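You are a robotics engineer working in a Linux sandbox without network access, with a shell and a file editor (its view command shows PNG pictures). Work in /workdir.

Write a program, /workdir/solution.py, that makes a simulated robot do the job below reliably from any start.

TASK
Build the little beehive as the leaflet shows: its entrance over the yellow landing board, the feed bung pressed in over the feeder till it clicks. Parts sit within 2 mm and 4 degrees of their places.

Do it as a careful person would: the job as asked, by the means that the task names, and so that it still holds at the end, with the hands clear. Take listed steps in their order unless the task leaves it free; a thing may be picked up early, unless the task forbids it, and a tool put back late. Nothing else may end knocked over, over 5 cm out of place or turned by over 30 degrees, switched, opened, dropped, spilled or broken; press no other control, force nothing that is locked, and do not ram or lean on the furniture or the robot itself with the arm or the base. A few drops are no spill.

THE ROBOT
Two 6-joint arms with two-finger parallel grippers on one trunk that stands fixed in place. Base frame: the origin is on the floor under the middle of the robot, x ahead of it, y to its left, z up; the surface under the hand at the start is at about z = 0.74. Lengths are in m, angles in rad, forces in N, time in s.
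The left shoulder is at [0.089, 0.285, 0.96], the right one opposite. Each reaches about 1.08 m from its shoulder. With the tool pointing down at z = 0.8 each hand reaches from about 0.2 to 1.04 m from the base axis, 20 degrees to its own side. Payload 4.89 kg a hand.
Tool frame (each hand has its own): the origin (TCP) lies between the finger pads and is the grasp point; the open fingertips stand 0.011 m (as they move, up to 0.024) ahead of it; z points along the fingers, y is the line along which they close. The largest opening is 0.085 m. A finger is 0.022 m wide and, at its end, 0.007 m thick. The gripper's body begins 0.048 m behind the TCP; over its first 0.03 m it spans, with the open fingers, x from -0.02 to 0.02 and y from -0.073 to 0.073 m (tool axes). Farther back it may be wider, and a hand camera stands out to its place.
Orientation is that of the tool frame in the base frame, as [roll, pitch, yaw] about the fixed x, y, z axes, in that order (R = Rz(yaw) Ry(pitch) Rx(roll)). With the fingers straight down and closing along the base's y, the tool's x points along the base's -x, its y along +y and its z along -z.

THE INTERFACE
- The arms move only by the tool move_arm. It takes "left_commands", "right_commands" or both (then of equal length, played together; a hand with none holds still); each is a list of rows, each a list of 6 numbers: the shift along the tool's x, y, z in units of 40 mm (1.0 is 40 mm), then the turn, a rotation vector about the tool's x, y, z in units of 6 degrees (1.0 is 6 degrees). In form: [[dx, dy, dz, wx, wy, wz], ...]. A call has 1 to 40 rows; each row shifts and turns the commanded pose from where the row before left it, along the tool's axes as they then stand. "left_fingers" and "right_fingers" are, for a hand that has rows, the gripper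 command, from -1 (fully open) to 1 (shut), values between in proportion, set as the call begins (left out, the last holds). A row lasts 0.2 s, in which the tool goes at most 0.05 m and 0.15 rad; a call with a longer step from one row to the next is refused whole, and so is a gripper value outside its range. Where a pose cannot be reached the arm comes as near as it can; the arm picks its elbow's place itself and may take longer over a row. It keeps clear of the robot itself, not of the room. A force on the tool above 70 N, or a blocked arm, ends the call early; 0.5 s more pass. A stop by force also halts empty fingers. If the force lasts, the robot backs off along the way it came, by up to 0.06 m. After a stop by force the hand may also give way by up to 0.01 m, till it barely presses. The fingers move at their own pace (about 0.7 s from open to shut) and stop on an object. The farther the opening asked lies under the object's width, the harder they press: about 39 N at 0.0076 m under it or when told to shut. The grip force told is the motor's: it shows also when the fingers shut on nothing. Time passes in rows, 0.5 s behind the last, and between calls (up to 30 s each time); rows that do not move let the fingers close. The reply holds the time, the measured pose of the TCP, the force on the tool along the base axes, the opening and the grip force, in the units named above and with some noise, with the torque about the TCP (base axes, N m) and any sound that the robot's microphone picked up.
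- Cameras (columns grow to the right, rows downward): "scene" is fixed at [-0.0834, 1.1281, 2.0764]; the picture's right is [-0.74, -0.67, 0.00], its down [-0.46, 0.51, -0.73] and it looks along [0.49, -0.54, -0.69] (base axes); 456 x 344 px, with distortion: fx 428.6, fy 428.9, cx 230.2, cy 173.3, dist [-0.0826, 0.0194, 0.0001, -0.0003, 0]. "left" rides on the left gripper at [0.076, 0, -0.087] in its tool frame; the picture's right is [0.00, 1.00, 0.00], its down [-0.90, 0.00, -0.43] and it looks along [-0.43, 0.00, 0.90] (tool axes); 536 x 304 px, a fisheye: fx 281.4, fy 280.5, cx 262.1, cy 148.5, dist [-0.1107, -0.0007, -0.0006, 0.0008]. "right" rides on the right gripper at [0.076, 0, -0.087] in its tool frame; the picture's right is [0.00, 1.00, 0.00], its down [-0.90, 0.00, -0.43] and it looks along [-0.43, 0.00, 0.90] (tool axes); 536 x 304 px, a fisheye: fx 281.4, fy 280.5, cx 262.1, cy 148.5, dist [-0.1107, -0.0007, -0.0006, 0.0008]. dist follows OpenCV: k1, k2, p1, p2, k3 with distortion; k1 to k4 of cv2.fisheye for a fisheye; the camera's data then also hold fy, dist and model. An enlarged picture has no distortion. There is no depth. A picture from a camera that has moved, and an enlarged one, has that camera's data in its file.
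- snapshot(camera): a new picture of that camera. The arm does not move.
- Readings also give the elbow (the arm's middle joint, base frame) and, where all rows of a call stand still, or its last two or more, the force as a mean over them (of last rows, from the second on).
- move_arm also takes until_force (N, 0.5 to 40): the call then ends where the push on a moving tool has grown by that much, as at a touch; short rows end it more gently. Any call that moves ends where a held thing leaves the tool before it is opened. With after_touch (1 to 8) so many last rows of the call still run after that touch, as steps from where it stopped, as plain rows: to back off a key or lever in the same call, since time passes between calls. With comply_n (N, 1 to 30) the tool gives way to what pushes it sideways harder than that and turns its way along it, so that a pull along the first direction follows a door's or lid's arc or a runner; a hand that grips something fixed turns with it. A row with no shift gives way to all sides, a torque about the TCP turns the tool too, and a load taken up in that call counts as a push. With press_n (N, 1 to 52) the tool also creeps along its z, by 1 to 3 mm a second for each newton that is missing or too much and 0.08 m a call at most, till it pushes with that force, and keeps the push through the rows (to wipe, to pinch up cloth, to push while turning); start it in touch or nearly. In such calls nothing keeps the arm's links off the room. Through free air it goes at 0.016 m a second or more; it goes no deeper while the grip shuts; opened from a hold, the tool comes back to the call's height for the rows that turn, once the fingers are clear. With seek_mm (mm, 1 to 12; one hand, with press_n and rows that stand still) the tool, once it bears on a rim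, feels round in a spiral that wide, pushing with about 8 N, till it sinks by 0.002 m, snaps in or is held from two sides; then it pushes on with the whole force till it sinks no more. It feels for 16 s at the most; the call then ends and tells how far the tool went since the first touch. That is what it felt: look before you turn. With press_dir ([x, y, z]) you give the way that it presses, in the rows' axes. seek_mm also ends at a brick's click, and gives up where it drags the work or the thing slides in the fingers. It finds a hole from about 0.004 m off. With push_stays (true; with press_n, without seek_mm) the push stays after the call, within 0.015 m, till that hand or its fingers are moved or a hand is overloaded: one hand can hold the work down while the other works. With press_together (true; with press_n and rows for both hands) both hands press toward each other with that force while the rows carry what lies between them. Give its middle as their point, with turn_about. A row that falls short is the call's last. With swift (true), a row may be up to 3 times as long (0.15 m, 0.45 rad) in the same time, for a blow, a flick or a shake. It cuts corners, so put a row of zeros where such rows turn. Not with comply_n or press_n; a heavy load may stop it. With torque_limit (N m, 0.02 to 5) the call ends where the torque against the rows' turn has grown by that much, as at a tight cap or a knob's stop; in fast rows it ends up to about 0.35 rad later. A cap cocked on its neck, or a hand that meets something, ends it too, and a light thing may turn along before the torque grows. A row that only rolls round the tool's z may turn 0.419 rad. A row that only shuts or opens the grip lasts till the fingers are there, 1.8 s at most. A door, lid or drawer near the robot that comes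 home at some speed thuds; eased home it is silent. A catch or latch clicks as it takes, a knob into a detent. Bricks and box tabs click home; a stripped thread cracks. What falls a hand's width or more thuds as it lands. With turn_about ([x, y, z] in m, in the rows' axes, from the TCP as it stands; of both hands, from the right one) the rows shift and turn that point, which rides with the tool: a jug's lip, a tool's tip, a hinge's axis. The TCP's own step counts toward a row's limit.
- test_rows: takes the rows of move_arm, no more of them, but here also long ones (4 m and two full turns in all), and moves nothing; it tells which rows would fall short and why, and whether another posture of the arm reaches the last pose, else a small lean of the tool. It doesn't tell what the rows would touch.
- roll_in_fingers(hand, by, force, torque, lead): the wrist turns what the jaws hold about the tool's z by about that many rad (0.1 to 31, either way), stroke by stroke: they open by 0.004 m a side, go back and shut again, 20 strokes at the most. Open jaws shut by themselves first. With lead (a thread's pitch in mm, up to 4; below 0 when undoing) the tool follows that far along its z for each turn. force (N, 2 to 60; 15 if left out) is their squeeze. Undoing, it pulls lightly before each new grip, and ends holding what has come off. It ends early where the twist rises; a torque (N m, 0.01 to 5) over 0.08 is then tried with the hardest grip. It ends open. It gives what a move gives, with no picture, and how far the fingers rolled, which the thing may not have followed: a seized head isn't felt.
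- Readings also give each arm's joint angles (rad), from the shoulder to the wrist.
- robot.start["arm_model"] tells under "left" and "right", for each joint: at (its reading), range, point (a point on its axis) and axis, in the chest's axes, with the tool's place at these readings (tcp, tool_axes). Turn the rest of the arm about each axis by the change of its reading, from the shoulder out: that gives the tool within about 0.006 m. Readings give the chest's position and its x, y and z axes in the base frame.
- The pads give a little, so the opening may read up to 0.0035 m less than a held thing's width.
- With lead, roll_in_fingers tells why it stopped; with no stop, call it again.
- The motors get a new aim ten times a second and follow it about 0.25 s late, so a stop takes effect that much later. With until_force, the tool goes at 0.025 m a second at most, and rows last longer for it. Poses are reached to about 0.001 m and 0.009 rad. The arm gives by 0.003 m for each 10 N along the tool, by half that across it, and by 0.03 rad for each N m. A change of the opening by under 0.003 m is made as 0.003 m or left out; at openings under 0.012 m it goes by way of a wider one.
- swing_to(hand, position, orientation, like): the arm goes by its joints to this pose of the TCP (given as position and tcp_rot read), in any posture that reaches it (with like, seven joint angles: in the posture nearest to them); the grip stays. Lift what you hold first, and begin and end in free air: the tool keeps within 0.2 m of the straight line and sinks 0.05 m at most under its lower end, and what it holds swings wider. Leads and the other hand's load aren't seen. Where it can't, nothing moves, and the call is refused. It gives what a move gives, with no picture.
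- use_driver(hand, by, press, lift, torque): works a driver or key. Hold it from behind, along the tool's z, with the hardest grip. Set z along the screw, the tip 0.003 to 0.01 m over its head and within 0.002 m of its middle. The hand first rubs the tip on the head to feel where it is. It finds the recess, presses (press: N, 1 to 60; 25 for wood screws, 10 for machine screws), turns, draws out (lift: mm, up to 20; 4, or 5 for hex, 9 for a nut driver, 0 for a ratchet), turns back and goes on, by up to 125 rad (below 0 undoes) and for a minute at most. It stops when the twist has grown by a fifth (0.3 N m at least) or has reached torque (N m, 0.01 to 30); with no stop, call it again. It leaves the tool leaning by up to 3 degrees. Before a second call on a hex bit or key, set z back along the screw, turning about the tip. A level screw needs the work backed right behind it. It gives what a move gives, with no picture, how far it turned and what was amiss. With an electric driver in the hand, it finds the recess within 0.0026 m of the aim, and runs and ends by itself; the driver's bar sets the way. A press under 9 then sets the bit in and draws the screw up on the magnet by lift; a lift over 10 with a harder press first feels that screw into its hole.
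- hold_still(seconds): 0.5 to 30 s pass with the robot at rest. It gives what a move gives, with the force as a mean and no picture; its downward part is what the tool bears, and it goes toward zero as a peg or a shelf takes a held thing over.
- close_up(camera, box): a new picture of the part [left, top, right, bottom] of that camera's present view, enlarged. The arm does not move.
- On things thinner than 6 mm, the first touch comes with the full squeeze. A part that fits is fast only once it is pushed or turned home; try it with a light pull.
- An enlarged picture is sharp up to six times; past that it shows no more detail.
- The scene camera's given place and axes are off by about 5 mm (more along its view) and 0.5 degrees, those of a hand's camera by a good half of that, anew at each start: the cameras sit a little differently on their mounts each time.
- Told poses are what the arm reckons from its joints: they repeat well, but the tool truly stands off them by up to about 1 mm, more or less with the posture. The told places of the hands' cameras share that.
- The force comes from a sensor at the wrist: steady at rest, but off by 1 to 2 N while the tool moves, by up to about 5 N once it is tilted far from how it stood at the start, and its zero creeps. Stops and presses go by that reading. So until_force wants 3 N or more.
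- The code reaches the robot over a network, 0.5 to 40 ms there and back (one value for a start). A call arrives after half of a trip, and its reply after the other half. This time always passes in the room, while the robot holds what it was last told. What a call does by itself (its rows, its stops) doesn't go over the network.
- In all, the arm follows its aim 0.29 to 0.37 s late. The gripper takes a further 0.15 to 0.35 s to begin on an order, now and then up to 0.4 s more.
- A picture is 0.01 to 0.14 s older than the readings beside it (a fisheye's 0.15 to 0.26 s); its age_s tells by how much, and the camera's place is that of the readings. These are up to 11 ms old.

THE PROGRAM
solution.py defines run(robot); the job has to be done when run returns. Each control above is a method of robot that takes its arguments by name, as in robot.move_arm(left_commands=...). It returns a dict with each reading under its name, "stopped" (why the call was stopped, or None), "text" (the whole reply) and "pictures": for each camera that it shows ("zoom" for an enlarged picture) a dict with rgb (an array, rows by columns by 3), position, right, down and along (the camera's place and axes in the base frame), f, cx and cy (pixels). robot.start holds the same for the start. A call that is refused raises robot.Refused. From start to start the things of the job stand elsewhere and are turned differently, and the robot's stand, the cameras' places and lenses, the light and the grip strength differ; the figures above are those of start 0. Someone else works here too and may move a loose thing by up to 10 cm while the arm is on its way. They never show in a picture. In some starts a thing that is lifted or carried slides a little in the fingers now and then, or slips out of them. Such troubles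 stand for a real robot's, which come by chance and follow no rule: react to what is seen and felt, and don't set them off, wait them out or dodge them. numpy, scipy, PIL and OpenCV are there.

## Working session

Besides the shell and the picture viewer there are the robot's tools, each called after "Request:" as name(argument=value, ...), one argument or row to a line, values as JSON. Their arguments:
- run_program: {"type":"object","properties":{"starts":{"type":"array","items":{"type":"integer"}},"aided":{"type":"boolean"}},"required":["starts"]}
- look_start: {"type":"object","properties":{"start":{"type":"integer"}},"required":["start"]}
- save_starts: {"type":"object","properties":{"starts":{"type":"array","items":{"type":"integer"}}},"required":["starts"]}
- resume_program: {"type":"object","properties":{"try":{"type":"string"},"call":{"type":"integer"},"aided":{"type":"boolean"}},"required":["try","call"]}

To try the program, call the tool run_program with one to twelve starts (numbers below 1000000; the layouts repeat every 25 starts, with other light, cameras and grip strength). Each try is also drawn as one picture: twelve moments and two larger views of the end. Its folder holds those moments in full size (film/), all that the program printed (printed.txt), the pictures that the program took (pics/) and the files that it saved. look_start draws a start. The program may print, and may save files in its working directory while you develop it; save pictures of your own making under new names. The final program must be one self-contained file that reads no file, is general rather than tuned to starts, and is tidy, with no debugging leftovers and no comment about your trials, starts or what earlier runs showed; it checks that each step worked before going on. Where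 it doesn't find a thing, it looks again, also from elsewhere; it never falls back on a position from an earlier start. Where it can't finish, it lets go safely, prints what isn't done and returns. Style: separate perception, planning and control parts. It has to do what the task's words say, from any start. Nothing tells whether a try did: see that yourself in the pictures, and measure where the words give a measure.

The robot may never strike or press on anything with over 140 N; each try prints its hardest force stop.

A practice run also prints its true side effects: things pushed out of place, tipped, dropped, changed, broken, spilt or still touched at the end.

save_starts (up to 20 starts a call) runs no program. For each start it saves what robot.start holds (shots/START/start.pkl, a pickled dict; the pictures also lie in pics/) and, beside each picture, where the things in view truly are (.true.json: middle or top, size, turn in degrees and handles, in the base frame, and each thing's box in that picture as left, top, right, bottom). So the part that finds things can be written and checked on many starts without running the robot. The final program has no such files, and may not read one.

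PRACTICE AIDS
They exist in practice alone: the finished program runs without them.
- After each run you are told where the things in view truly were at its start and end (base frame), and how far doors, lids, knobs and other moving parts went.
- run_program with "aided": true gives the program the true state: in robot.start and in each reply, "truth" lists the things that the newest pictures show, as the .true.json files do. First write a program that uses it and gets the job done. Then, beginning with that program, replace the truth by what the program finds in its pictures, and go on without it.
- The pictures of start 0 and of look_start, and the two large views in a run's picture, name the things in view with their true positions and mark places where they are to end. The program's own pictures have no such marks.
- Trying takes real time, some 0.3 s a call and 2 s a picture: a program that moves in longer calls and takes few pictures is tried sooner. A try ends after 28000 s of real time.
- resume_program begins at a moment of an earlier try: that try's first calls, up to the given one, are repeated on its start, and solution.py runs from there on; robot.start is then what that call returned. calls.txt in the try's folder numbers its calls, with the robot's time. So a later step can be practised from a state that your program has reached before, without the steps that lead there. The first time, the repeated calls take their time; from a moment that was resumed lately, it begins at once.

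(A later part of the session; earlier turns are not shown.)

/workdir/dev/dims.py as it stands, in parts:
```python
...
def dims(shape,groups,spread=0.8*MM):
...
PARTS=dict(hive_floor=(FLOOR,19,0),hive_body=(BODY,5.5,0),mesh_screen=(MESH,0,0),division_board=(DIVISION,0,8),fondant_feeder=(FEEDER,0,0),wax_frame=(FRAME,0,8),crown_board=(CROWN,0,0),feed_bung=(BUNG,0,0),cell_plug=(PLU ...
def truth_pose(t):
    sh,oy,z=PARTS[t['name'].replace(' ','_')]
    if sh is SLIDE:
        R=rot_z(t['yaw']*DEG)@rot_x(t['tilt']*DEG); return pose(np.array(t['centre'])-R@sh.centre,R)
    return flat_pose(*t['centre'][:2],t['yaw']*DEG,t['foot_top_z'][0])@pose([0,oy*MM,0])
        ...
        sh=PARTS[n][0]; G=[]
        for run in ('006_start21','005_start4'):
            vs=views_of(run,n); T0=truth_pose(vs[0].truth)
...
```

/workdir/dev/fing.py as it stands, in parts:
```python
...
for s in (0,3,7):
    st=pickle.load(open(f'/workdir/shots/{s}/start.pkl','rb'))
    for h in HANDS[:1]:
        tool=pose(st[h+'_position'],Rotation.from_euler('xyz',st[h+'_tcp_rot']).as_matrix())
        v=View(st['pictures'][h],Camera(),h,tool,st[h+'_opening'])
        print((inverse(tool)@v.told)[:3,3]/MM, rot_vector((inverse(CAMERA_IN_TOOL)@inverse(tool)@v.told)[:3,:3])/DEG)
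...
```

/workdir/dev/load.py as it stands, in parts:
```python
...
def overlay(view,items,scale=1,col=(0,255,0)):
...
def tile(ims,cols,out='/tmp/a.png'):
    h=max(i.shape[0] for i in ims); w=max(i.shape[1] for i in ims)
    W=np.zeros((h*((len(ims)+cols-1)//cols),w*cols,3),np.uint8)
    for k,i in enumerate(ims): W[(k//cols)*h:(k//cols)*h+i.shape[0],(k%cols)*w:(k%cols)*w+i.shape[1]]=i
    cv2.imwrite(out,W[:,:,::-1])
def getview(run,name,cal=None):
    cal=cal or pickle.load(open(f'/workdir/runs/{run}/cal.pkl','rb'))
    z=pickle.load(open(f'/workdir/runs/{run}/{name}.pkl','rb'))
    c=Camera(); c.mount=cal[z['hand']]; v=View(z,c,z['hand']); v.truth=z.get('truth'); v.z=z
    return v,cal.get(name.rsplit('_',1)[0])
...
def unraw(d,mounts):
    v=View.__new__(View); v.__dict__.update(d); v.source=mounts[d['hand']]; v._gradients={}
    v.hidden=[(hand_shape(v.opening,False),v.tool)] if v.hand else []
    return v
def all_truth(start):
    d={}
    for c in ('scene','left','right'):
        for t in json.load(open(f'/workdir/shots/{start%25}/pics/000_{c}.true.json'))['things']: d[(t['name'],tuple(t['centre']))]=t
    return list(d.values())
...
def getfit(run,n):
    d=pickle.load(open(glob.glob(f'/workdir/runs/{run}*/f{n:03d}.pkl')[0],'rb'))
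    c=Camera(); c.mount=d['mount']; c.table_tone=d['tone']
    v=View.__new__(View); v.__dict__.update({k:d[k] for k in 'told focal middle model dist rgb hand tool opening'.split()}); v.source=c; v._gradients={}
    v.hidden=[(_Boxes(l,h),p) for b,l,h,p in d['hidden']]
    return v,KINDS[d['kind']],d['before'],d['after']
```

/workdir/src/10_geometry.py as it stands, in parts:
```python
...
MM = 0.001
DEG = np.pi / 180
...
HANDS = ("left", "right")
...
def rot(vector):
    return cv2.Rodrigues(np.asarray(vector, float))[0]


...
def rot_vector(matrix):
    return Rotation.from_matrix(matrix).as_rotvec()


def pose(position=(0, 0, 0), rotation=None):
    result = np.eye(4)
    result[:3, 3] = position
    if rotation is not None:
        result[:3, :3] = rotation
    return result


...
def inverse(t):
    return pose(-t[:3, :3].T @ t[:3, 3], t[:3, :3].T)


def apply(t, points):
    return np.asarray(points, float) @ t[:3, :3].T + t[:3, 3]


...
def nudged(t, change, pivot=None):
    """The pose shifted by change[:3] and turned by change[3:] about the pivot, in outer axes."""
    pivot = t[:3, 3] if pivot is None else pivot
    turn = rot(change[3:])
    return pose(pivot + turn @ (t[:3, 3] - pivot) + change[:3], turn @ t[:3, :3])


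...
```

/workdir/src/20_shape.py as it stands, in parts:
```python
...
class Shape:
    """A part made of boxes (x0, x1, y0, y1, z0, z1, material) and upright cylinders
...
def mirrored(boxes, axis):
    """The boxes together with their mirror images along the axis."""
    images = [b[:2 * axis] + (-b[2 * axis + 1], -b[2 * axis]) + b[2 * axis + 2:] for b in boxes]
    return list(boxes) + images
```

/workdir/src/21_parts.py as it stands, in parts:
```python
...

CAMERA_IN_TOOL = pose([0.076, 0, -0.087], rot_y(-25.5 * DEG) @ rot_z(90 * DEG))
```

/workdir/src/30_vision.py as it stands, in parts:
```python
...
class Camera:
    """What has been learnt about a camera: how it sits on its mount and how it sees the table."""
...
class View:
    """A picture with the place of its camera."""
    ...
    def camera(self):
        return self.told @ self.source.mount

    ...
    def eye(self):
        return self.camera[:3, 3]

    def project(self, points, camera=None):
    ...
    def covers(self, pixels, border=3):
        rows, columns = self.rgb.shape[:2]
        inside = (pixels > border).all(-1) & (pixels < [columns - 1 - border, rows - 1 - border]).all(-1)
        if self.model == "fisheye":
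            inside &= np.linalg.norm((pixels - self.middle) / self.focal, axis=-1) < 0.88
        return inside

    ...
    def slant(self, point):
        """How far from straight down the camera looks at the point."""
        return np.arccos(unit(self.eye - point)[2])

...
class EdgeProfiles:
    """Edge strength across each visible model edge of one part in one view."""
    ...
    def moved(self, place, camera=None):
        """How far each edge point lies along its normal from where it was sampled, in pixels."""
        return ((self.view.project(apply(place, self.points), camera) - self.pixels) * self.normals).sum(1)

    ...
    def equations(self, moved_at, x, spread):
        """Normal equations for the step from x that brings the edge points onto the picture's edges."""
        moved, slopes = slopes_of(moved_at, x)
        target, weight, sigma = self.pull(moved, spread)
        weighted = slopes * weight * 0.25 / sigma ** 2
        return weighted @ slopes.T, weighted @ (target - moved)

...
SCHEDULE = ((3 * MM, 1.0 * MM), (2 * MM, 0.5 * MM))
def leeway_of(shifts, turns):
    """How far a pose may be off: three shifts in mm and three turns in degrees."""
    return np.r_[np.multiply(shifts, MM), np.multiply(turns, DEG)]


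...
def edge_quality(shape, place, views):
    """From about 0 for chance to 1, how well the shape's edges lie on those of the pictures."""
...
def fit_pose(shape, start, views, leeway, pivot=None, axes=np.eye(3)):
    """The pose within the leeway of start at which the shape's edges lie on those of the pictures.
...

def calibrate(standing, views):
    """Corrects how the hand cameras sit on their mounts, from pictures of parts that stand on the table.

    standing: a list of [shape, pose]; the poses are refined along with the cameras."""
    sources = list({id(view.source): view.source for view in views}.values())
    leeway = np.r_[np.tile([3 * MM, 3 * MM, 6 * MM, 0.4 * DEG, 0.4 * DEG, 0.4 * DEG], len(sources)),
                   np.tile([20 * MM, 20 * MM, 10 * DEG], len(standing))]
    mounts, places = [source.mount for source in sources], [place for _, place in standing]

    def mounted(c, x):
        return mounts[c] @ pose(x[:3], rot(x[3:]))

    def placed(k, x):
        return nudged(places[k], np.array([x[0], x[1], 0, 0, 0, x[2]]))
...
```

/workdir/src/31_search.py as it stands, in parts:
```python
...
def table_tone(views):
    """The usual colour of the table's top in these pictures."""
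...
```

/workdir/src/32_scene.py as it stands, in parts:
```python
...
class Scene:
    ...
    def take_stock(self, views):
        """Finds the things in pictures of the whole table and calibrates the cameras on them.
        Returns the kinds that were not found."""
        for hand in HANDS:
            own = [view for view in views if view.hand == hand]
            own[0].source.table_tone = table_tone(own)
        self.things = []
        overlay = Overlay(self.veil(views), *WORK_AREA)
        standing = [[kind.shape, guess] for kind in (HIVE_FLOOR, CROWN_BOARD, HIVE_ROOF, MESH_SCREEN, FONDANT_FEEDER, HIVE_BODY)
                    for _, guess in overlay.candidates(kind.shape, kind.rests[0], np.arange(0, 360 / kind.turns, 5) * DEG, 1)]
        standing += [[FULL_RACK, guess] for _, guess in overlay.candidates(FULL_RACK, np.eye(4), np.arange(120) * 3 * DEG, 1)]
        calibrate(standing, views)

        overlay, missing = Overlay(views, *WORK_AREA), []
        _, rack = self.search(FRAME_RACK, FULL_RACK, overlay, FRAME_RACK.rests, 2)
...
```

View /tmp/a.png

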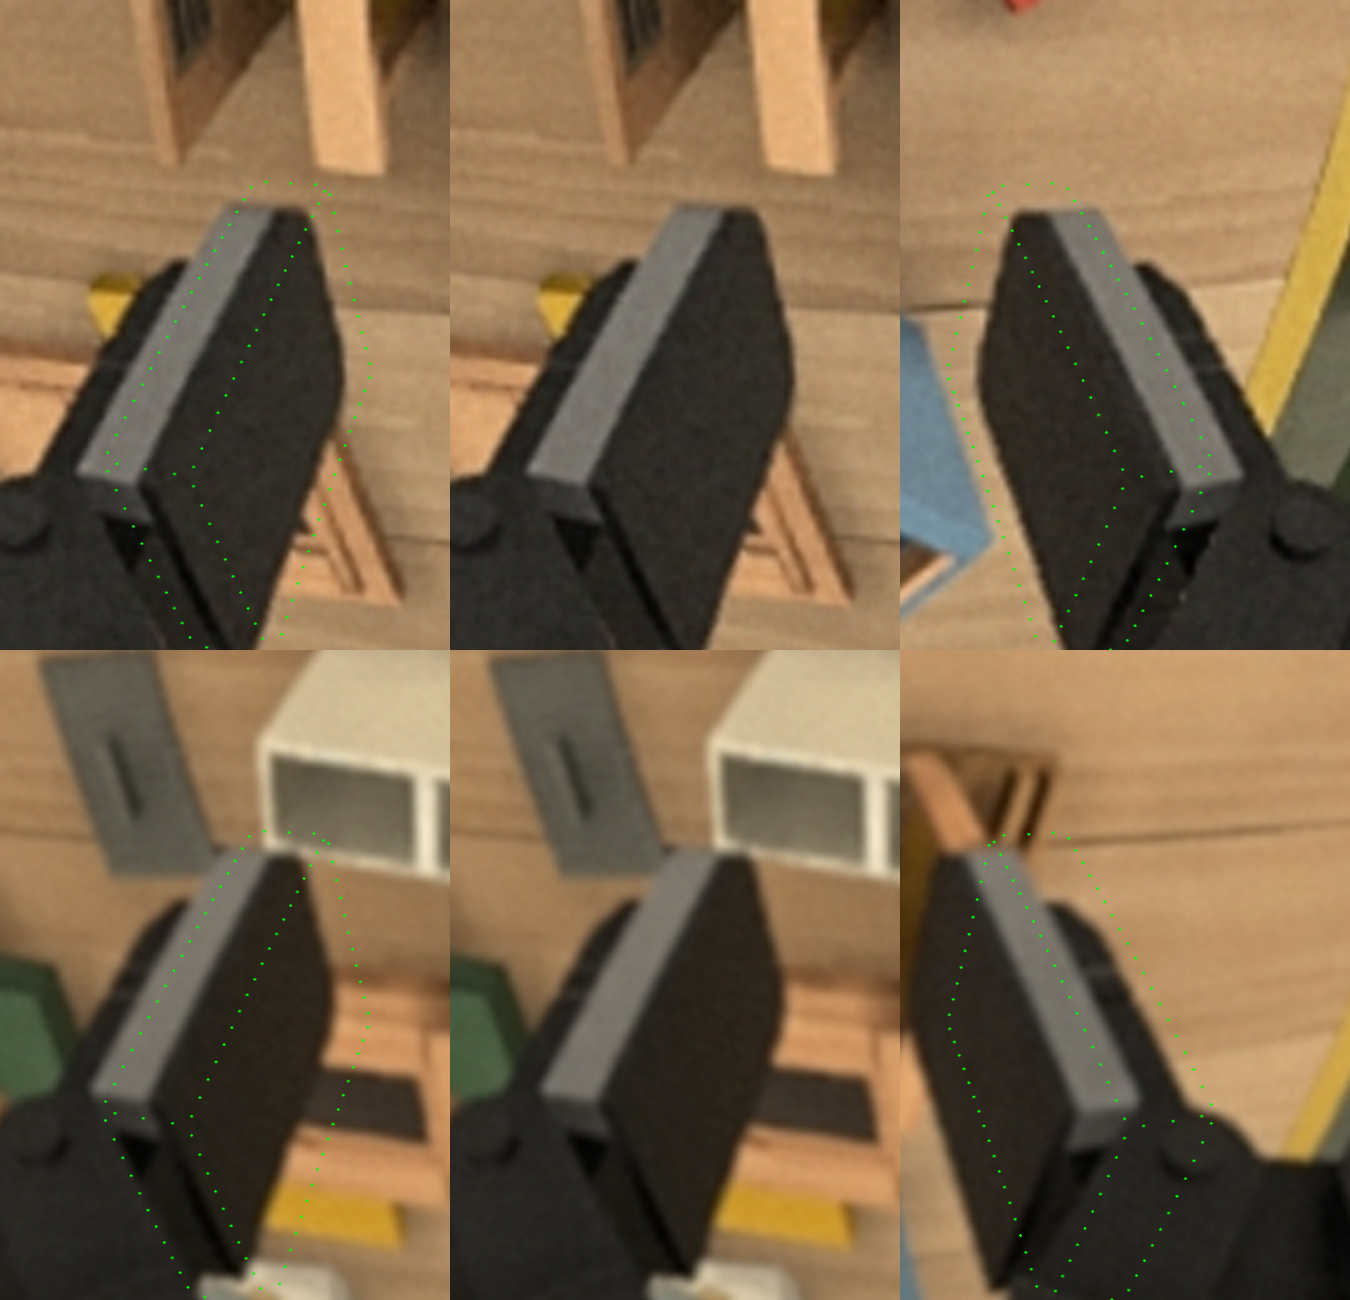

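```bash
cd /workdir/dev && cat > fing2.py <<'EOF'
from dims import *
def pads(x=11,a=42.6,b=44.2,c=49.5,z0=-27,z1=10.5):
    return Shape(mirrored([(-x,x,a,b,z0,z1,'rubber'),(-x,x,b,c,z0,z1,'pad')],1),spacing=2)
V=[]
for s in range(25):
    st=pickle.load(open(f'/workdir/shots/{s}/start.pkl','rb'))
    for h in HANDS:
        tool=pose(st[h+'_position'],Rotation.from_euler('xyz',st[h+'_tcp_rot']).as_matrix())
        v=View(st['pictures'][h],Camera(),h,tool,st[h+'_opening'])
        v.hidden=[(Shape(mirrored([(-14,14,40,80,-70,-31,'hand')],1)),tool)]
        V.append(v)
rel=np.array([np.r_[(inverse(v.tool)@v.told)[:3,3]/MM,v.opening/MM] for v in V]); print(rel.mean(0),rel.std(0))
sh=pads(*map(float,sys.argv[1:])); G=[]; D=[]
for v in V:
    T=fit_pose(sh,v.tool,[v],leeway_of((7,7,9),(.5,.5,.5)),pivot=v.eye,axes=v.camera[:3,:3])
    T=fit_pose(sh,T,[v],leeway_of((2,2,2),(.3,.3,.3)),pivot=v.eye,axes=v.camera[:3,:3])
    G.append((T,[v])); r=inverse(v.tool)@T
    D.append(np.r_[r[:3,3]/MM,rot_vector(r[:3,:3])/DEG,edge_quality(sh,T,[v])])
D=np.array(D); np.set_printoptions(suppress=True,precision=2,linewidth=150); print(D.mean(0),D.std(0),D[:,6].min()); print(D[:8])
dims(sh,G)
tile([np.hstack([overlay(v,[(sh,T)],4)[600:1120,a:b] for a,b in ((380,760),(1350,1730))]) for T,(v,) in G[:4]],2)
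EOF
python3 fing2.py
```

```text
[ 7.61792528e+01  3.87013989e-02 -8.75354088e+01  8.51880000e+01] [0.47616053 0.56913291 0.58320066 0.09516302]
[-0.24 -0.13 -0.17  0.05  0.02  0.02  0.62] [2.21 1.6  4.41 0.12 0.07 0.11 0.06] 0.48999707392729125
[[ 3.44  0.26 -5.75 -0.02 -0.02  0.1   0.64]
 [ 2.51  1.39 -5.16  0.16 -0.08  0.04  0.63]
 [-1.18 -3.21 -0.64  0.16  0.05 -0.04  0.68]
 [-2.18  2.26  5.6   0.03  0.06  0.14  0.64]
 [-3.77 -1.41  1.33 -0.13 -0.    0.03  0.62]
 [-3.51 -0.97  4.44  0.08  0.15 -0.06  0.65]
 [-1.16 -4.06  3.03  0.22  0.04 -0.27  0.57]
 [-0.14 -2.37 -1.35  0.14 -0.07  0.16  0.6 ]]
   x -11-0.9? 11+0.0?
   y -49.5+0.2 -44.2+0.3 -42.6-0.7 42.6+0.7 44.2-0.4 49.5-0.3
   z -27+0.4? 10.5+0.7?
```

View /tmp/a.png

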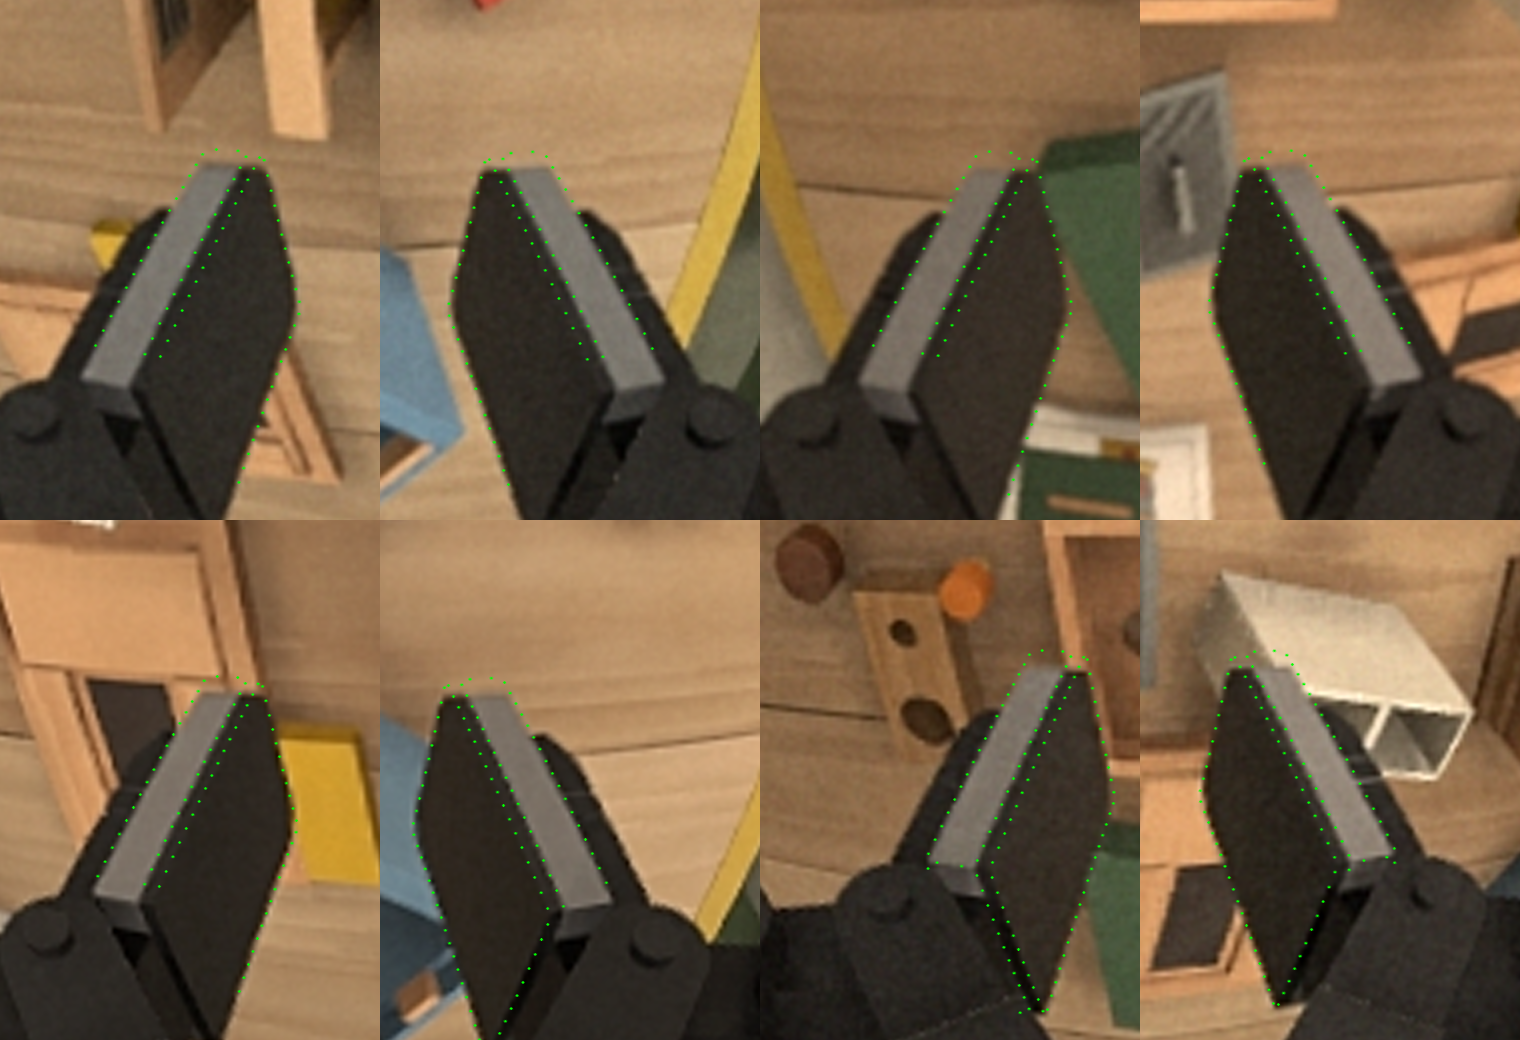

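```bash
cd /workdir/dev && cat > fing3.py <<'EOF'
from dims import *
np.set_printoptions(suppress=True,precision=2,linewidth=150)
sh=Shape(mirrored([(-11,-5,43.1,46,-22,10.8,'hand'),(5,11,43.9,49.2,-26.7,8.0,'hand')],1),spacing=1.5)
V=[]
for s in range(25):
    st=pickle.load(open(f'/workdir/shots/{s}/start.pkl','rb'))
    for h in HANDS:
        tool=pose(st[h+'_position'],Rotation.from_euler('xyz',st[h+'_tcp_rot']).as_matrix())
        V.append(View(st['pictures'][h],Camera(),h,tool,st[h+'_opening']))
G=[]; D=[]
def fit(v):
    T=fit_pose(sh,v.tool,[v],leeway_of((7,7,12),(.4,.4,.4)),pivot=v.eye,axes=v.camera[:3,:3])
    return fit_pose(sh,T,[v],leeway_of((2,2,2),(.3,.3,.3)),pivot=v.eye,axes=v.camera[:3,:3])
for v in V:
    T=fit(v)
    G.append((T,[v])); r=inverse(v.tool)@T
    D.append(np.r_[r[:3,3]/MM,rot_vector(r[:3,:3])/DEG,edge_quality(sh,T,[v])])
D=np.array(D); print(D.mean(0),D.std(0),D[:,6].min()); print(D[:8])
dims(sh,G)
for run,s in (('005_start4',4),('006_start21',21)):
    cal=pickle.load(open(f'/workdir/runs/{run}/cal.pkl','rb'))
    for k,h in enumerate(HANDS):
        v=V[2*s+k]; v.source.mount=cal[h]; r=inverse(v.tool)@fit(v); print(run,h,np.r_[r[:3,3]/MM,rot_vector(r[:3,:3])/DEG]); v.source.mount=np.eye(4)
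tile([np.hstack([overlay(v,[(sh,T)],4)[600:1120,a:b] for a,b in ((380,760),(1350,1730))]) for T,(v,) in G[:2]],2)
EOF
python3 fing3.py; cat st.py
```

```text
[-0.34 -0.15 -0.07  0.03 -0.09  0.03  0.4 ] [2.24 1.57 4.29 0.11 0.07 0.11 0.02] 0.35753107647042465
[[ 3.44  0.23 -5.44 -0.11 -0.2   0.11  0.41]
 [ 2.48  1.22 -5.16  0.11 -0.16 -0.08  0.41]
 [-1.22 -3.16 -0.57  0.18 -0.15  0.06  0.39]
 [-2.37  2.14  5.42 -0.02 -0.03 -0.05  0.4 ]
 [-3.87 -1.31  1.54 -0.15 -0.21  0.18  0.4 ]
 [-3.67 -0.97  4.18  0.09 -0.11 -0.04  0.37]
 [-1.45 -3.9   2.96  0.17 -0.07 -0.06  0.38]
 [-0.21 -2.45 -0.84  0.1  -0.11  0.05  0.39]]
   x -11+0.4? -5+0.3? 5-0.3? 11-0.3?
   y -49.2-0.3 -46+0.0 -43.9-0.2 -43.1+0.5 43.1-0.3 43.9+0.1 46-0.0 49.2+0.3
   z -26.7+0.5? -22-0.8? 8+0.4? 10.8+0.0?
005_start4 left [ 0.37 -0.59 -0.48 -0.05 -0.15  0.02]
005_start4 right [ 0.59 -0.79 -1.37  0.1   0.11 -0.2 ]
006_start21 left [ 0.75 -0.78 -0.68  0.09 -0.1   0.05]
006_start21 right [ 1.26 -0.46 -0.67  0.05 -0.1   0.06]
from load import *
from dims import truth_pose,PARTS
import time
NAMES={'floor':'hive floor','body':'hive body','feeder':'fondant feeder','roof':'hive roof','rack':'frame rack'}
def errors(scene,s):
    tr=all_truth(s); out=[]
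    for th in scene.things:
        n=NAMES.get(th.kind.name,th.kind.name)
        Ts=[truth_pose(t) if th.kind.grips else flat_pose(*t['centre'][:2],t['yaw']*DEG) for t in tr if t['name']==n]
        if not Ts: out.append(f"{n[:5]}@{th.pose[:2,3].round(2)}"); continue
        e=min(Ts,key=lambda q:distance(q,th.pose)); a=min(turn_between(q,th.pose) for q in th.kind.alike(e))
        out.append(f"{th.kind.name[:5]} {distance(e,th.pose)/MM:.1f}/{0 if th.kind.turns==12 else a/DEG:.1f}")
    return out
if __name__=='__main__':
  for s in map(int,sys.argv[1:]):
    m={c:Camera() for c in HANDS}
    d=pickle.load(open(f'/workdir/runs/011_start{s}/data.pkl','rb'))
    vs=[unraw(x,m) for x in d['survey']+d['turn']]
    t0=time.time(); sc=Scene(); miss=sc.take_stock(vs)
    print('\n',s,round(time.time()-t0),miss and [k.name for k in miss],*errors(sc,s),sep=', '); print('   table',sc.table[:,0].min(0).round(2),sc.table[:,0].max(0).round(2))
```

View /tmp/a.png

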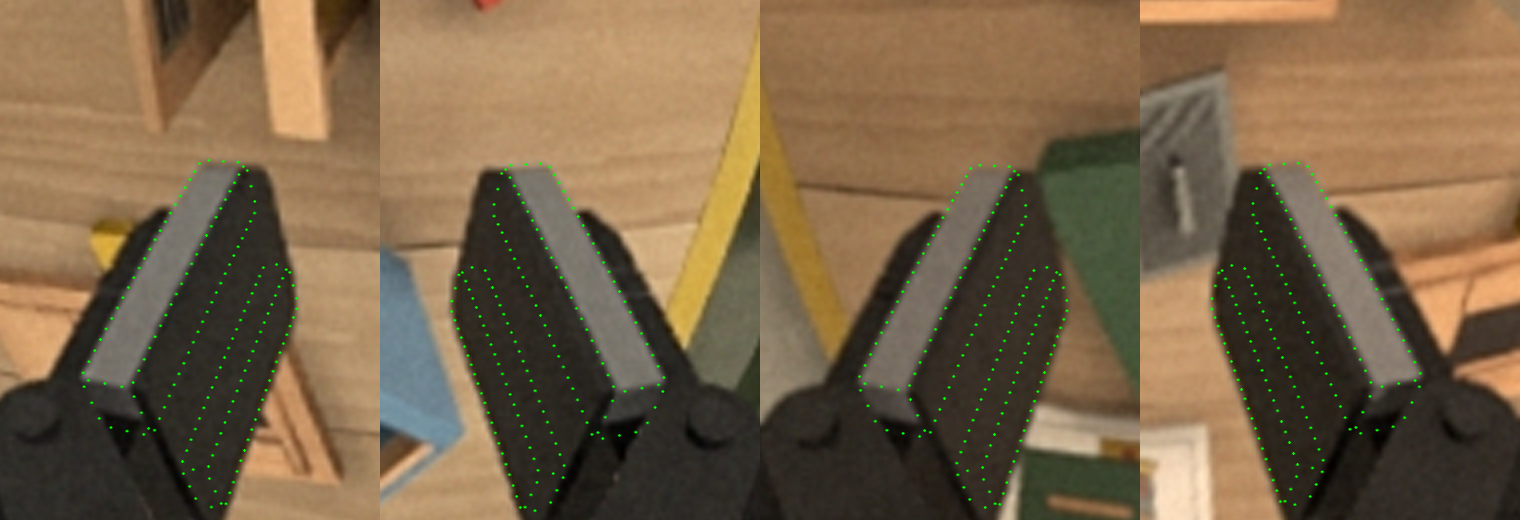

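```bash
cd /workdir && python3 - <<'EOF'
import re
def sub(f,a,b):
    s=open(f).read(); assert s.count(a)==1,(f,a,s.count(a)); open(f,'w').write(s.replace(a,b))
sub('src/21_parts.py','''CAMERA_IN_TOOL =''','''OPEN_PADS = Shape(mirrored([(-10.8, 4, 42.9, 43.1, -22, 10.8, "hand"), (10.8, 11, 43.9, 49.4, -26.4, 8, "hand")], 1), spacing=1.5)
CAMERA_IN_TOOL =''')
sub('src/30_vision.py','''def calibrate(standing, views):
    """Corrects how the hand cameras sit on their mounts, from pictures of parts that stand on the table.
''','''def locate_camera(views):
    """Corrects where a hand's camera sits on its mount, from how it sees the pads of the wide open fingers."""
    mounts = []
    for view in map(copy.copy, views):
        view.hidden, pads = [], view.tool
        for leeway in (leeway_of((8, 8, 13), (0.2, 0.2, 0.4)), leeway_of((2, 2, 2), (0.1, 0.1, 0.3))):
            pads = fit_pose(OPEN_PADS, pads, [view], leeway, view.eye, view.camera[:3, :3])
        mount = inverse(view.told) @ view.tool @ inverse(pads) @ view.camera
        mounts.append(np.r_[mount[:3, 3], rot_vector(mount[:3, :3])])
    mount = np.median(mounts, axis=0)
    views[0].source.mount = pose(mount[:3], rot(mount[3:]))


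def calibrate(standing, views):
    """Corrects how the hand cameras are turned on their mounts, from pictures of parts that stand on the table.
''')
sub('src/30_vision.py','np.tile([3 * MM, 3 * MM, 6 * MM, 0.4 * DEG, 0.4 * DEG, 0.4 * DEG], len(sources))','np.tile(leeway_of((0.03, 0.03, 0.06), (0.3, 0.3, 0.1)), len(sources))')
sub('src/30_vision.py','return mounts[c] @ pose(x[:3], rot(x[3:]))','return mounts[c] @ nudged(np.eye(4), x, inverse(CAMERA_IN_TOOL)[:3, 3])')
sub('src/32_scene.py','''            own[0].source.table_tone = table_tone(own)
''','''            locate_camera(own)
            own[0].source.table_tone = table_tone(own)
''')
EOF
cd dev && cat >> st.py <<'EOF'
    print('   cams',*[np.r_[c.mount[:3,3]/MM,rot_vector(c.mount[:3,:3])/DEG].round(2) for c in m.values()])
EOF
(python3 st.py 15 5 > /tmp/o1 2>&1 &) ; python3 st.py 17 19; sleep 5; cat /tmp/o1
```

```text
, 17, 27, [], rack 1.8/0.2, divis 1.1/0.2, wax f 1.9/0.2, wax f 2.1/0.2, wax f 2.8/0.2, body 3.4/0.4, roof 2.3/0.0, floor 1.7/0.3, crown 1.8/0.0, feede 1.3/0.2, mesh  2.1/0.3, feed  2.3/0.0, cell  0.9/0.0, entra 2.9/3.3, bung  1.3/0.6, leafl@[ 1.01 -0.37]
   table [ 0.58 -0.68] [1.25 0.56]
   cams [-0.88 -6.31  6.4  -0.65 -0.15 -0.23] [-0.67 -7.58  0.88 -0.36  0.3   0.  ]

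, 19, 24, [], rack 1.4/0.7, divis 2.0/0.7, wax f 1.6/0.7, wax f 1.3/0.7, wax f 1.2/0.7, body 3.4/0.6, roof 2.4/0.4, floor 2.2/0.1, crown 1.4/0.3, feede 2.2/0.6, mesh  1.9/0.4, feed  0.9/0.0, cell  1.0/0.0, entra 6.9/4.1, bung  0.3/0.3, leafl@[ 1.09 -0.3 ]
   table [ 0.65 -0.67] [1.31 0.55]
   cams [ 0.52 -1.8   1.41 -0.68 -0.26 -0.04] [ 0.93 -4.    1.55 -0.66  0.11 -0.24]
```

```bash
cd /workdir/dev && cat /tmp/o1; cat > cal2.py <<'EOF'
from dims import *
np.set_printoptions(suppress=True,precision=2,linewidth=150)
def six(T): return np.r_[T[:3,3]/MM,rot_vector(T[:3,:3])/DEG]
for s in map(int,sys.argv[1:]):
    m={c:Camera() for c in HANDS}
    d=pickle.load(open(f'/workdir/runs/011_start{s}/data.pkl','rb'))
    vs=[unraw(x,m) for x in d['survey']+d['turn']]
    items=[(PARTS[t['name'].replace(' ','_')][0],truth_pose(t)) for t in all_truth(s) if t['name'].replace(' ','_') in PARTS and 'slide' not in t['name']]
    for h in HANDS:
        own=[v for v in vs if v.hand==h]
        print(s,h,'rel',np.array([six(inverse(v.tool)@v.told)[:3] for v in own]).std(0))
        locate_camera(own); m0=m[h].mount; print('  pads',six(m0))
        for v in own: v.hidden+=items
        allx=[]
        for v in own:   # per view: where is the camera, given the truth
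            lee=leeway_of((5,5,5),(.5,.5,.5)); x=np.zeros(6)
            for reach,spread in ((7*MM,3*MM),(5*MM,2*MM))+SCHEDULE+SCHEDULE[-1:]:
                E=[(EdgeProfiles(v,sh,T,reach),T) for sh,T in items if v.covers(v.project(apply(T,sh.centre))) and v.slant(T[:3,3])<50*DEG]
                for _ in range(3):
                    N,r=np.diag(lee**-2.),-x/lee**2
                    for e,T in E:
                        A,b=e.equations(lambda x:e.moved(T,v.told@m0@pose(x[:3],rot(x[3:]))),x,spread); N=N+A; r=r+b
                    x=x+1.3*np.linalg.solve(N,r)
                m[h].mount=m0@pose(x[:3],rot(x[3:]))
            p=inverse(CAMERA_IN_TOOL)[:3,3]
            print('    view',len(E),six(m[h].mount),'pad pt',(apply(m[h].mount,p)-apply(m0,p))/MM); m[h].mount=m0
EOF
python3 cal2.py 17 19
```

```text
, 15, 29, [], rack 0.7/0.7, divis 1.2/0.7, wax f 1.2/0.7, wax f 0.8/0.7, wax f 0.6/0.7, body 2.7/0.1, roof 1.9/0.4, floor 1.2/0.4, crown 0.8/0.2, feede 1.4/0.1, mesh  1.0/0.5, feed  2.5/0.0, cell  2.3/0.0, entra 9.1/1.6, bung  1.0/0.1, leafl@[ 1.05 -0.4 ]
   table [ 0.64 -0.67] [1.29 0.55]
   cams [ 1.76 -5.46  8.87 -0.37 -0.41 -0.08] [ 0.64 -2.59  7.94 -0.81  0.26 -0.23]

, 5, 28, [], rack 1.2/0.7, divis 1.9/0.7, wax f 1.0/0.7, wax f 1.1/0.7, wax f 2.1/0.7, body 1.6/0.6, roof 2.7/0.6, floor 2.7/0.4, crown 2.9/0.2, feede 526.7/38.2, mesh  2.9/0.2, feed  4.0/0.0, cell  3.7/0.0, entra 8.2/0.4, bung @[ 0.7  -0.48], leafl@[ 1.05 -0.35]
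   table [ 0.53 -0.67] [1.26 0.64]
   cams [ 0.56 -0.69  3.79 -0.31 -0.12 -0.33] [-0.21 -4.73  3.32 -0.45  0.08  0.09]
17 left rel [0.26 0.26 0.08]
  pads [-1.15 -5.07  6.5  -0.    0.   -0.15]
    view 5 [-2.77 -3.6   0.48 -0.23  0.43 -0.06] pad pt [-0.83  1.91 -6.15]
    view 8 [-0.28 -4.13  2.87 -0.29 -0.01 -0.19] pad pt [ 0.88  1.5  -3.79]
    view 6 [-1.06 -3.68  3.03 -0.16  0.14 -0.39] pad pt [ 0.5   1.69 -3.56]
    view 6 [ 0.81 -5.12  3.67 -0.28 -0.09 -0.32] pad pt [ 1.88  0.49 -2.98]
    view 5 [-2.13 -3.45  2.32 -0.22  0.4  -0.24] pad pt [-0.14  2.04 -4.31]
    view 5 [-0.19 -2.71  2.21 -0.01 -0.27 -0.33] pad pt [ 0.54  2.39 -4.3 ]
17 right rel [0.56 0.56 0.17]
  pads [-0.07 -6.91  1.27  0.01  0.03  0.05]
    view 9 [ 0.82 -5.99 -2.33 -0.03  0.12  0.05] pad pt [ 1.07  1.01 -3.63]
    view 7 [ 1.22 -8.68 -2.34 -0.37  0.15 -0.02] pad pt [ 1.57 -1.02 -3.82]
    view 2 [ 0.45 -8.39 -7.08 -0.52 -0.   -0.07] pad pt [ 0.53 -0.44 -8.65]
    view 6 [ 1.6  -6.55 -3.28 -0.14  0.01 -0.1 ] pad pt [ 1.72  0.67 -4.64]
    view 4 [ 3.67 -3.07 -1.25  0.27 -0.26 -0.11] pad pt [ 3.26  3.34 -2.39]
    view 5 [-3.31 -6.05 -1.82 -0.09  0.49  0.09] pad pt [-2.37  1.06 -3.15]
19 left rel [0.3  0.34 0.1 ]
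  pads [-0.07 -0.49  1.25 -0.    0.01 -0.11]
    view 5 [ 2.15 -1.37 -1.81 -0.58 -0.01  0.06] pad pt [ 2.09  0.24 -3.38]
    view 8 [ 0.58  0.84 -1.73 -0.21  0.03 -0.16] pad pt [ 0.7   1.73 -3.09]
    view 3 [ 1.02 -1.23 -2.14 -0.51 -0.03 -0.22] pad pt [ 1.06  0.24 -3.67]
    view 3 [-4.02 -1.02 -2.52 -0.44  0.5  -0.05] pad pt [-3.03  0.31 -4.01]
    view 5 [ 0.98  1.49 -0.83  0.02 -0.18 -0.16] pad pt [ 0.7   1.93 -2.07]
    view 6 [ 1.5   1.56 -2.98  0.08 -0.12  0.02] pad pt [ 1.24  1.89 -4.19]
19 right rel [0.65 0.49 0.12]
  pads [ 1.25 -2.72  1.71  0.    0.   -0.18]
    view 11 [ 4.52 -2.37 -2.7  -0.44 -0.19 -0.38] pad pt [ 3.01  1.2  -4.64]
    view 6 [ 6.33 -2.08 -3.99 -0.43 -0.45 -0.39] pad pt [ 4.33  1.47 -5.93]
    view 2 [ 6.11  0.04 -6.85 -0.35 -0.42 -0.54] pad pt [ 4.24  3.44 -8.75]
    view 5 [ 5.46 -1.   -3.73 -0.3  -0.24 -0.52] pad pt [ 3.93  2.31 -5.6 ]
    view 4 [ 4.9   4.64 -1.64  0.38 -0.72 -0.6 ] pad pt [ 2.46  6.64 -3.15]
    view 4 [-2.   -3.35 -2.87 -0.29  0.46 -0.24] pad pt [-2.33 -0.07 -4.74]
```

```bash
cd /workdir/dev && cat > cal3.py <<'EOF'
from dims import *
np.set_printoptions(suppress=True,precision=2,linewidth=150)
def six(T): return np.r_[T[:3,3]/MM,rot_vector(T[:3,:3])/DEG]
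ims=[]
for s in map(int,sys.argv[1:]):
    m={c:Camera() for c in HANDS}
    d=pickle.load(open(f'/workdir/runs/011_start{s}/data.pkl','rb'))
    vs=[unraw(x,m) for x in d['survey']+d['turn']]
    st=pickle.load(open(f'/workdir/shots/{s}/start.pkl','rb'))
    for h in HANDS:
        tool=pose(st[h+'_position'],Rotation.from_euler('xyz',st[h+'_tcp_rot']).as_matrix())
        for v in [View(st['pictures'][h],m[h],h,tool,st[h+'_opening'])]+[v for v in vs if v.hand==h][::2]:
            m[h].mount=np.eye(4); locate_camera([v]); print(s,h,v.opening,six(m[h].mount),six(inverse(v.tool)@v.told)[:3])
            v.hidden=[]
            ims.append(np.hstack([overlay(v,[(OPEN_PADS,v.tool)],4)[600:1120,a:b] for a,b in ((380,760),(1350,1730))]))
tile(ims[:2]+ims[4:6],2)
EOF
python3 cal3.py 17 19
```

```text
17 left 0.0853 [-0.81 -4.92  6.18  0.03  0.05  0.13] [ 76.11   0.1  -87.08]
17 left 0.0853 [-1.11 -5.62  7.35  0.    0.01 -0.18] [ 76.01   0.1  -87.08]
17 left 0.0853 [-1.19 -5.28  6.16  0.01 -0.02 -0.21] [ 75.8    0.1  -87.19]
17 left 0.0853 [-0.99 -4.7   6.67 -0.   -0.01 -0.25] [ 76.65  -0.34 -87.19]
17 right 0.0853 [-0.23 -7.83  2.24  0.03 -0.02  0.04] [ 75.5   -0.21 -88.  ]
17 right 0.0853 [-0.2  -6.15 -1.64 -0.01  0.03 -0.08] [ 75.5   -0.41 -87.8 ]
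17 right 0.0853 [ 0.02 -8.81  3.74  0.02  0.04  0.11] [ 75.22  -0.28 -88.3 ]
17 right 0.0853 [ 0.28 -7.44  4.46  0.03  0.01  0.03] [ 76.82  -0.74 -88.09]
19 left 0.0852 [-0.1  -0.58  1.25 -0.01  0.04  0.11] [ 75.8   -0.02 -87.  ]
19 left 0.0852 [-0.35 -0.48  1.1  -0.01  0.04 -0.1 ] [ 75.8   -0.01 -87.  ]
19 left 0.0852 [-0.36 -0.5   0.97  0.01 -0.   -0.27] [ 75.72  -0.1  -86.98]
19 left 0.0852 [ 0.34  0.16  1.25 -0.    0.05  0.32] [ 76.53  -0.57 -87.13]
19 right 0.0852 [ 1.47 -2.51  1.64 -0.    0.03 -0.06] [ 75.98  -0.77 -88.55]
19 right 0.0852 [ 1.34 -2.49  0.96  0.    0.   -0.  ] [ 75.6   -0.72 -88.2 ]
19 right 0.0852 [ 1.42 -2.58  0.73 -0.01  0.01  0.02] [ 75.48  -0.65 -88.12]
19 right 0.0852 [ 0.89 -1.77  3.24 -0.01 -0.02 -0.22] [ 77.34  -0.45 -88.2 ]
```

View /tmp/a.png

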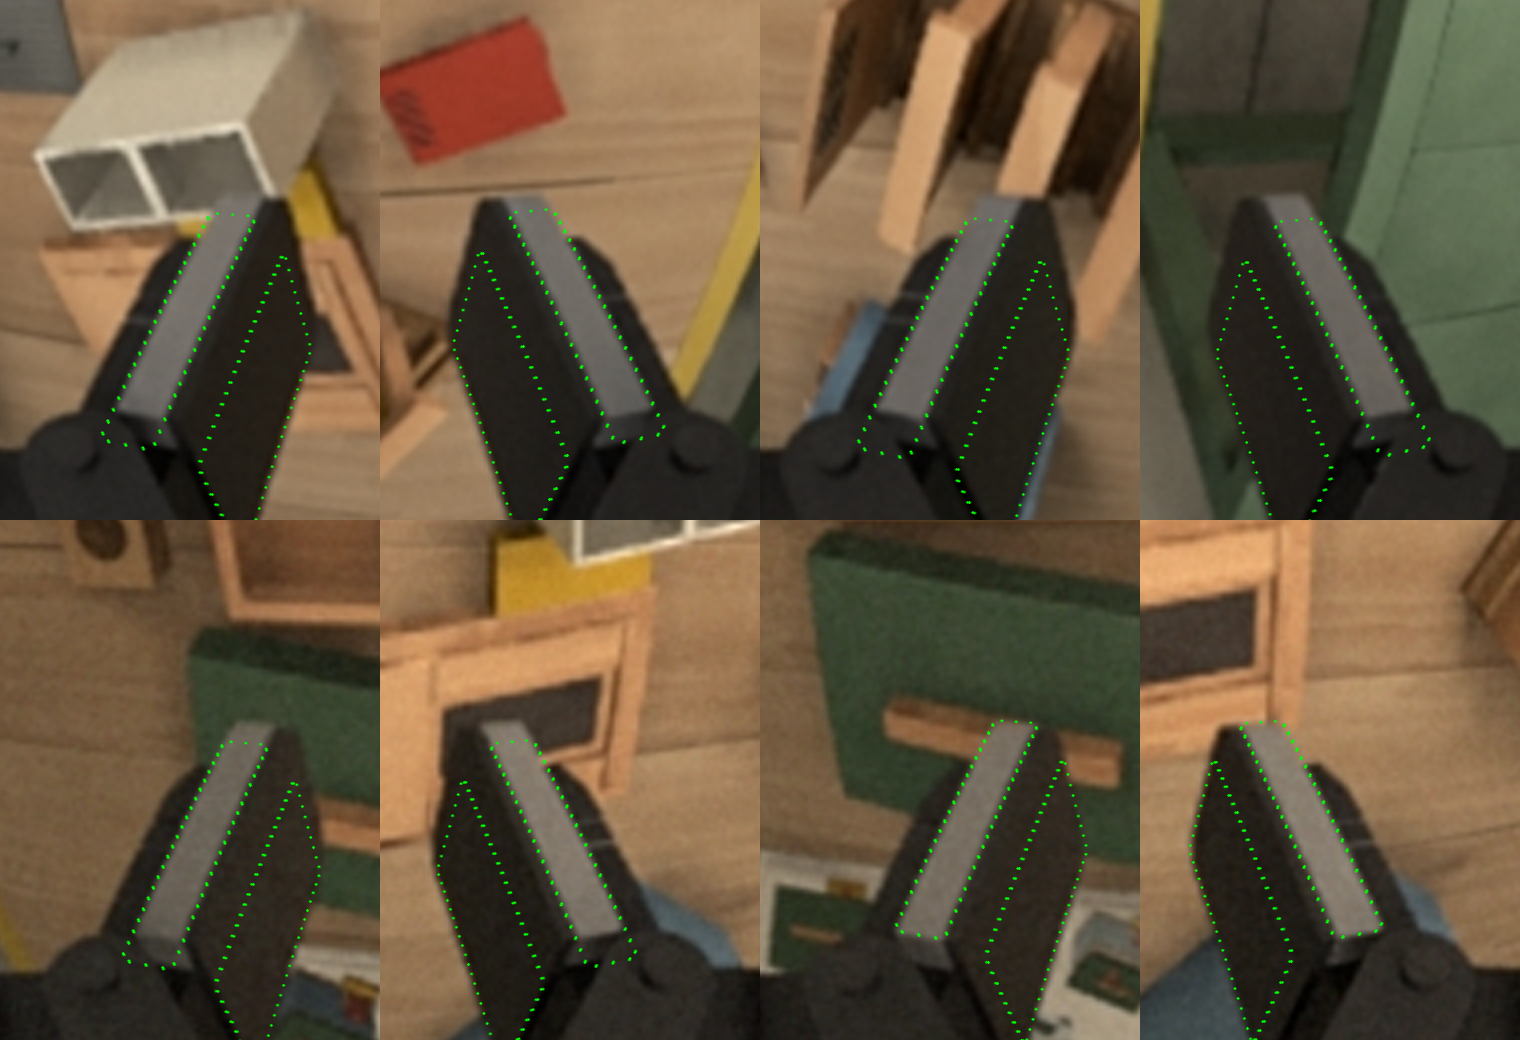

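```bash
cd /workdir/dev && python3 - <<'EOF'
from load import *
np.set_printoptions(suppress=True,precision=2,linewidth=150)
def six(T): return np.r_[T[:3,3]/MM,rot_vector(T[:3,:3])/DEG]
for n in range(1,10):
    v,k,b,a=getfit('012',n); print(n,v.hand,v.model,six(inverse(v.tool@CAMERA_IN_TOOL)@v.told),v.middle,v.focal,'base off',(v.told-v.tool@CAMERA_IN_TOOL)[:3,3]/MM)
for s in (17,19):
    d=pickle.load(open(f'/workdir/runs/011_start{s}/data.pkl','rb'))
    for x in d['survey']+d['turn']:
        print(s,x['hand'],(x['told']-x['tool']@CAMERA_IN_TOOL)[:3,3]/MM,six(inverse(x['tool']@CAMERA_IN_TOOL)@x['told'])[3:])
EOF
```

```text
1 left fisheye [ 0.28  0.13  0.06  0.02 -0.14  0.02] [262.1 148.5] [281.4 280.5] base off [-0.29  0.13  0.  ]
2 left fisheye [-0.41 -0.33 -0.34  0.06  0.05  0.04] [262.1 148.5] [281.4 280.5] base off [-0.    0.6   0.17]
3 left fisheye [-0.2  -0.57 -0.39 -0.03  0.02  0.11] [262.1 148.5] [281.4 280.5] base off [-0.24  0.68 -0.02]
4 left fisheye [-0.68 -0.65 -0.47 -0.04  0.1   0.03] [262.1 148.5] [281.4 280.5] base off [-0.67  0.8   0.  ]
5 right fisheye [ 0.78  0.23 -0.89 -0.04 -0.03  0.  ] [262.1 148.5] [281.4 280.5] base off [-0.39  0.7   0.9 ]
6 right None [ 0.19  0.97 -0.93  0.07 -0.08 -0.03] [262.1 248.7] [443.5 443.5] base off [-0.19  0.47  1.25]
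7 right None [ 0.19  0.97 -0.93  0.07 -0.08 -0.03] [262.1 248.7] [443.5 443.5] base off [-0.19  0.47  1.25]
8 right None [ 0.47  1.02 -0.57  0.06 -0.08 -0.01] [260.9 240.9] [441.7 441.7] base off [-0.47  0.67  0.95]
9 right None [ 0.47  1.02 -0.57  0.06 -0.08 -0.01] [260.9 240.9] [441.7 441.7] base off [-0.47  0.67  0.95]
17 left [-0.01  0.1   0.08] [ 0.02 -0.02  0.08]
17 right [ 0.5  -0.41  0.8 ] [-0.01  0.04  0.02]
17 left [-0.01  0.2  -0.02] [ 0.01 -0.07  0.05]
17 right [ 0.6  -0.31  1.2 ] [0.03 0.03 0.  ]
17 left [0.18 0.1  0.21] [0.01 0.02 0.07]
17 right [ 0.64 -0.28  1.38] [ 0.02 -0.04  0.07]
17 left [-0.12  0.28  0.11] [ 0.01 -0.02  0.04]
17 right [ 0.44 -0.28  0.98] [-0.02 -0.04  0.08]
17 left [ 0.34 -0.6   0.31] [-0.01  0.05 -0.03]
17 right [ 0.74 -0.6   1.22] [-0.02  0.02  0.04]
17 left [0.53 0.21 0.24] [ 0.09 -0.02  0.08]
17 right [1.02 0.   1.11] [0.05 0.   0.01]
19 left [ 0.2  -0.01  0.  ] [ 0.12 -0.04  0.01]
19 right [ 0.4  -0.72  1.2 ] [ 0.17  0.02 -0.07]
19 left [ 0.4  -0.51  0.1 ] [ 0.13 -0.01 -0.01]
19 right [ 0.43 -0.67  1.25] [ 0.05 -0.02  0.04]
19 left [ 0.28 -0.1   0.01] [ 0.16 -0.04 -0.  ]
19 right [ 0.39 -0.65  1.17] [ 0.12 -0.07 -0.08]
19 left [ 0.18 -0.6   0.31] [ 0.14 -0.05 -0.01]
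19 right [ 0.29 -0.75  1.17] [ 0.11 -0.07 -0.08]
19 left [ 0.57 -0.5   0.22] [ 0.03  0.07 -0.04]
19 right [ 0.46 -1.1   1.42] [0.1  0.06 0.06]
19 left [ 0.33 -0.1   0.12] [ 0.01 -0.06  0.04]
19 right [ 0.64 -0.4   1.44] [ 0.05 -0.11 -0.04]
```

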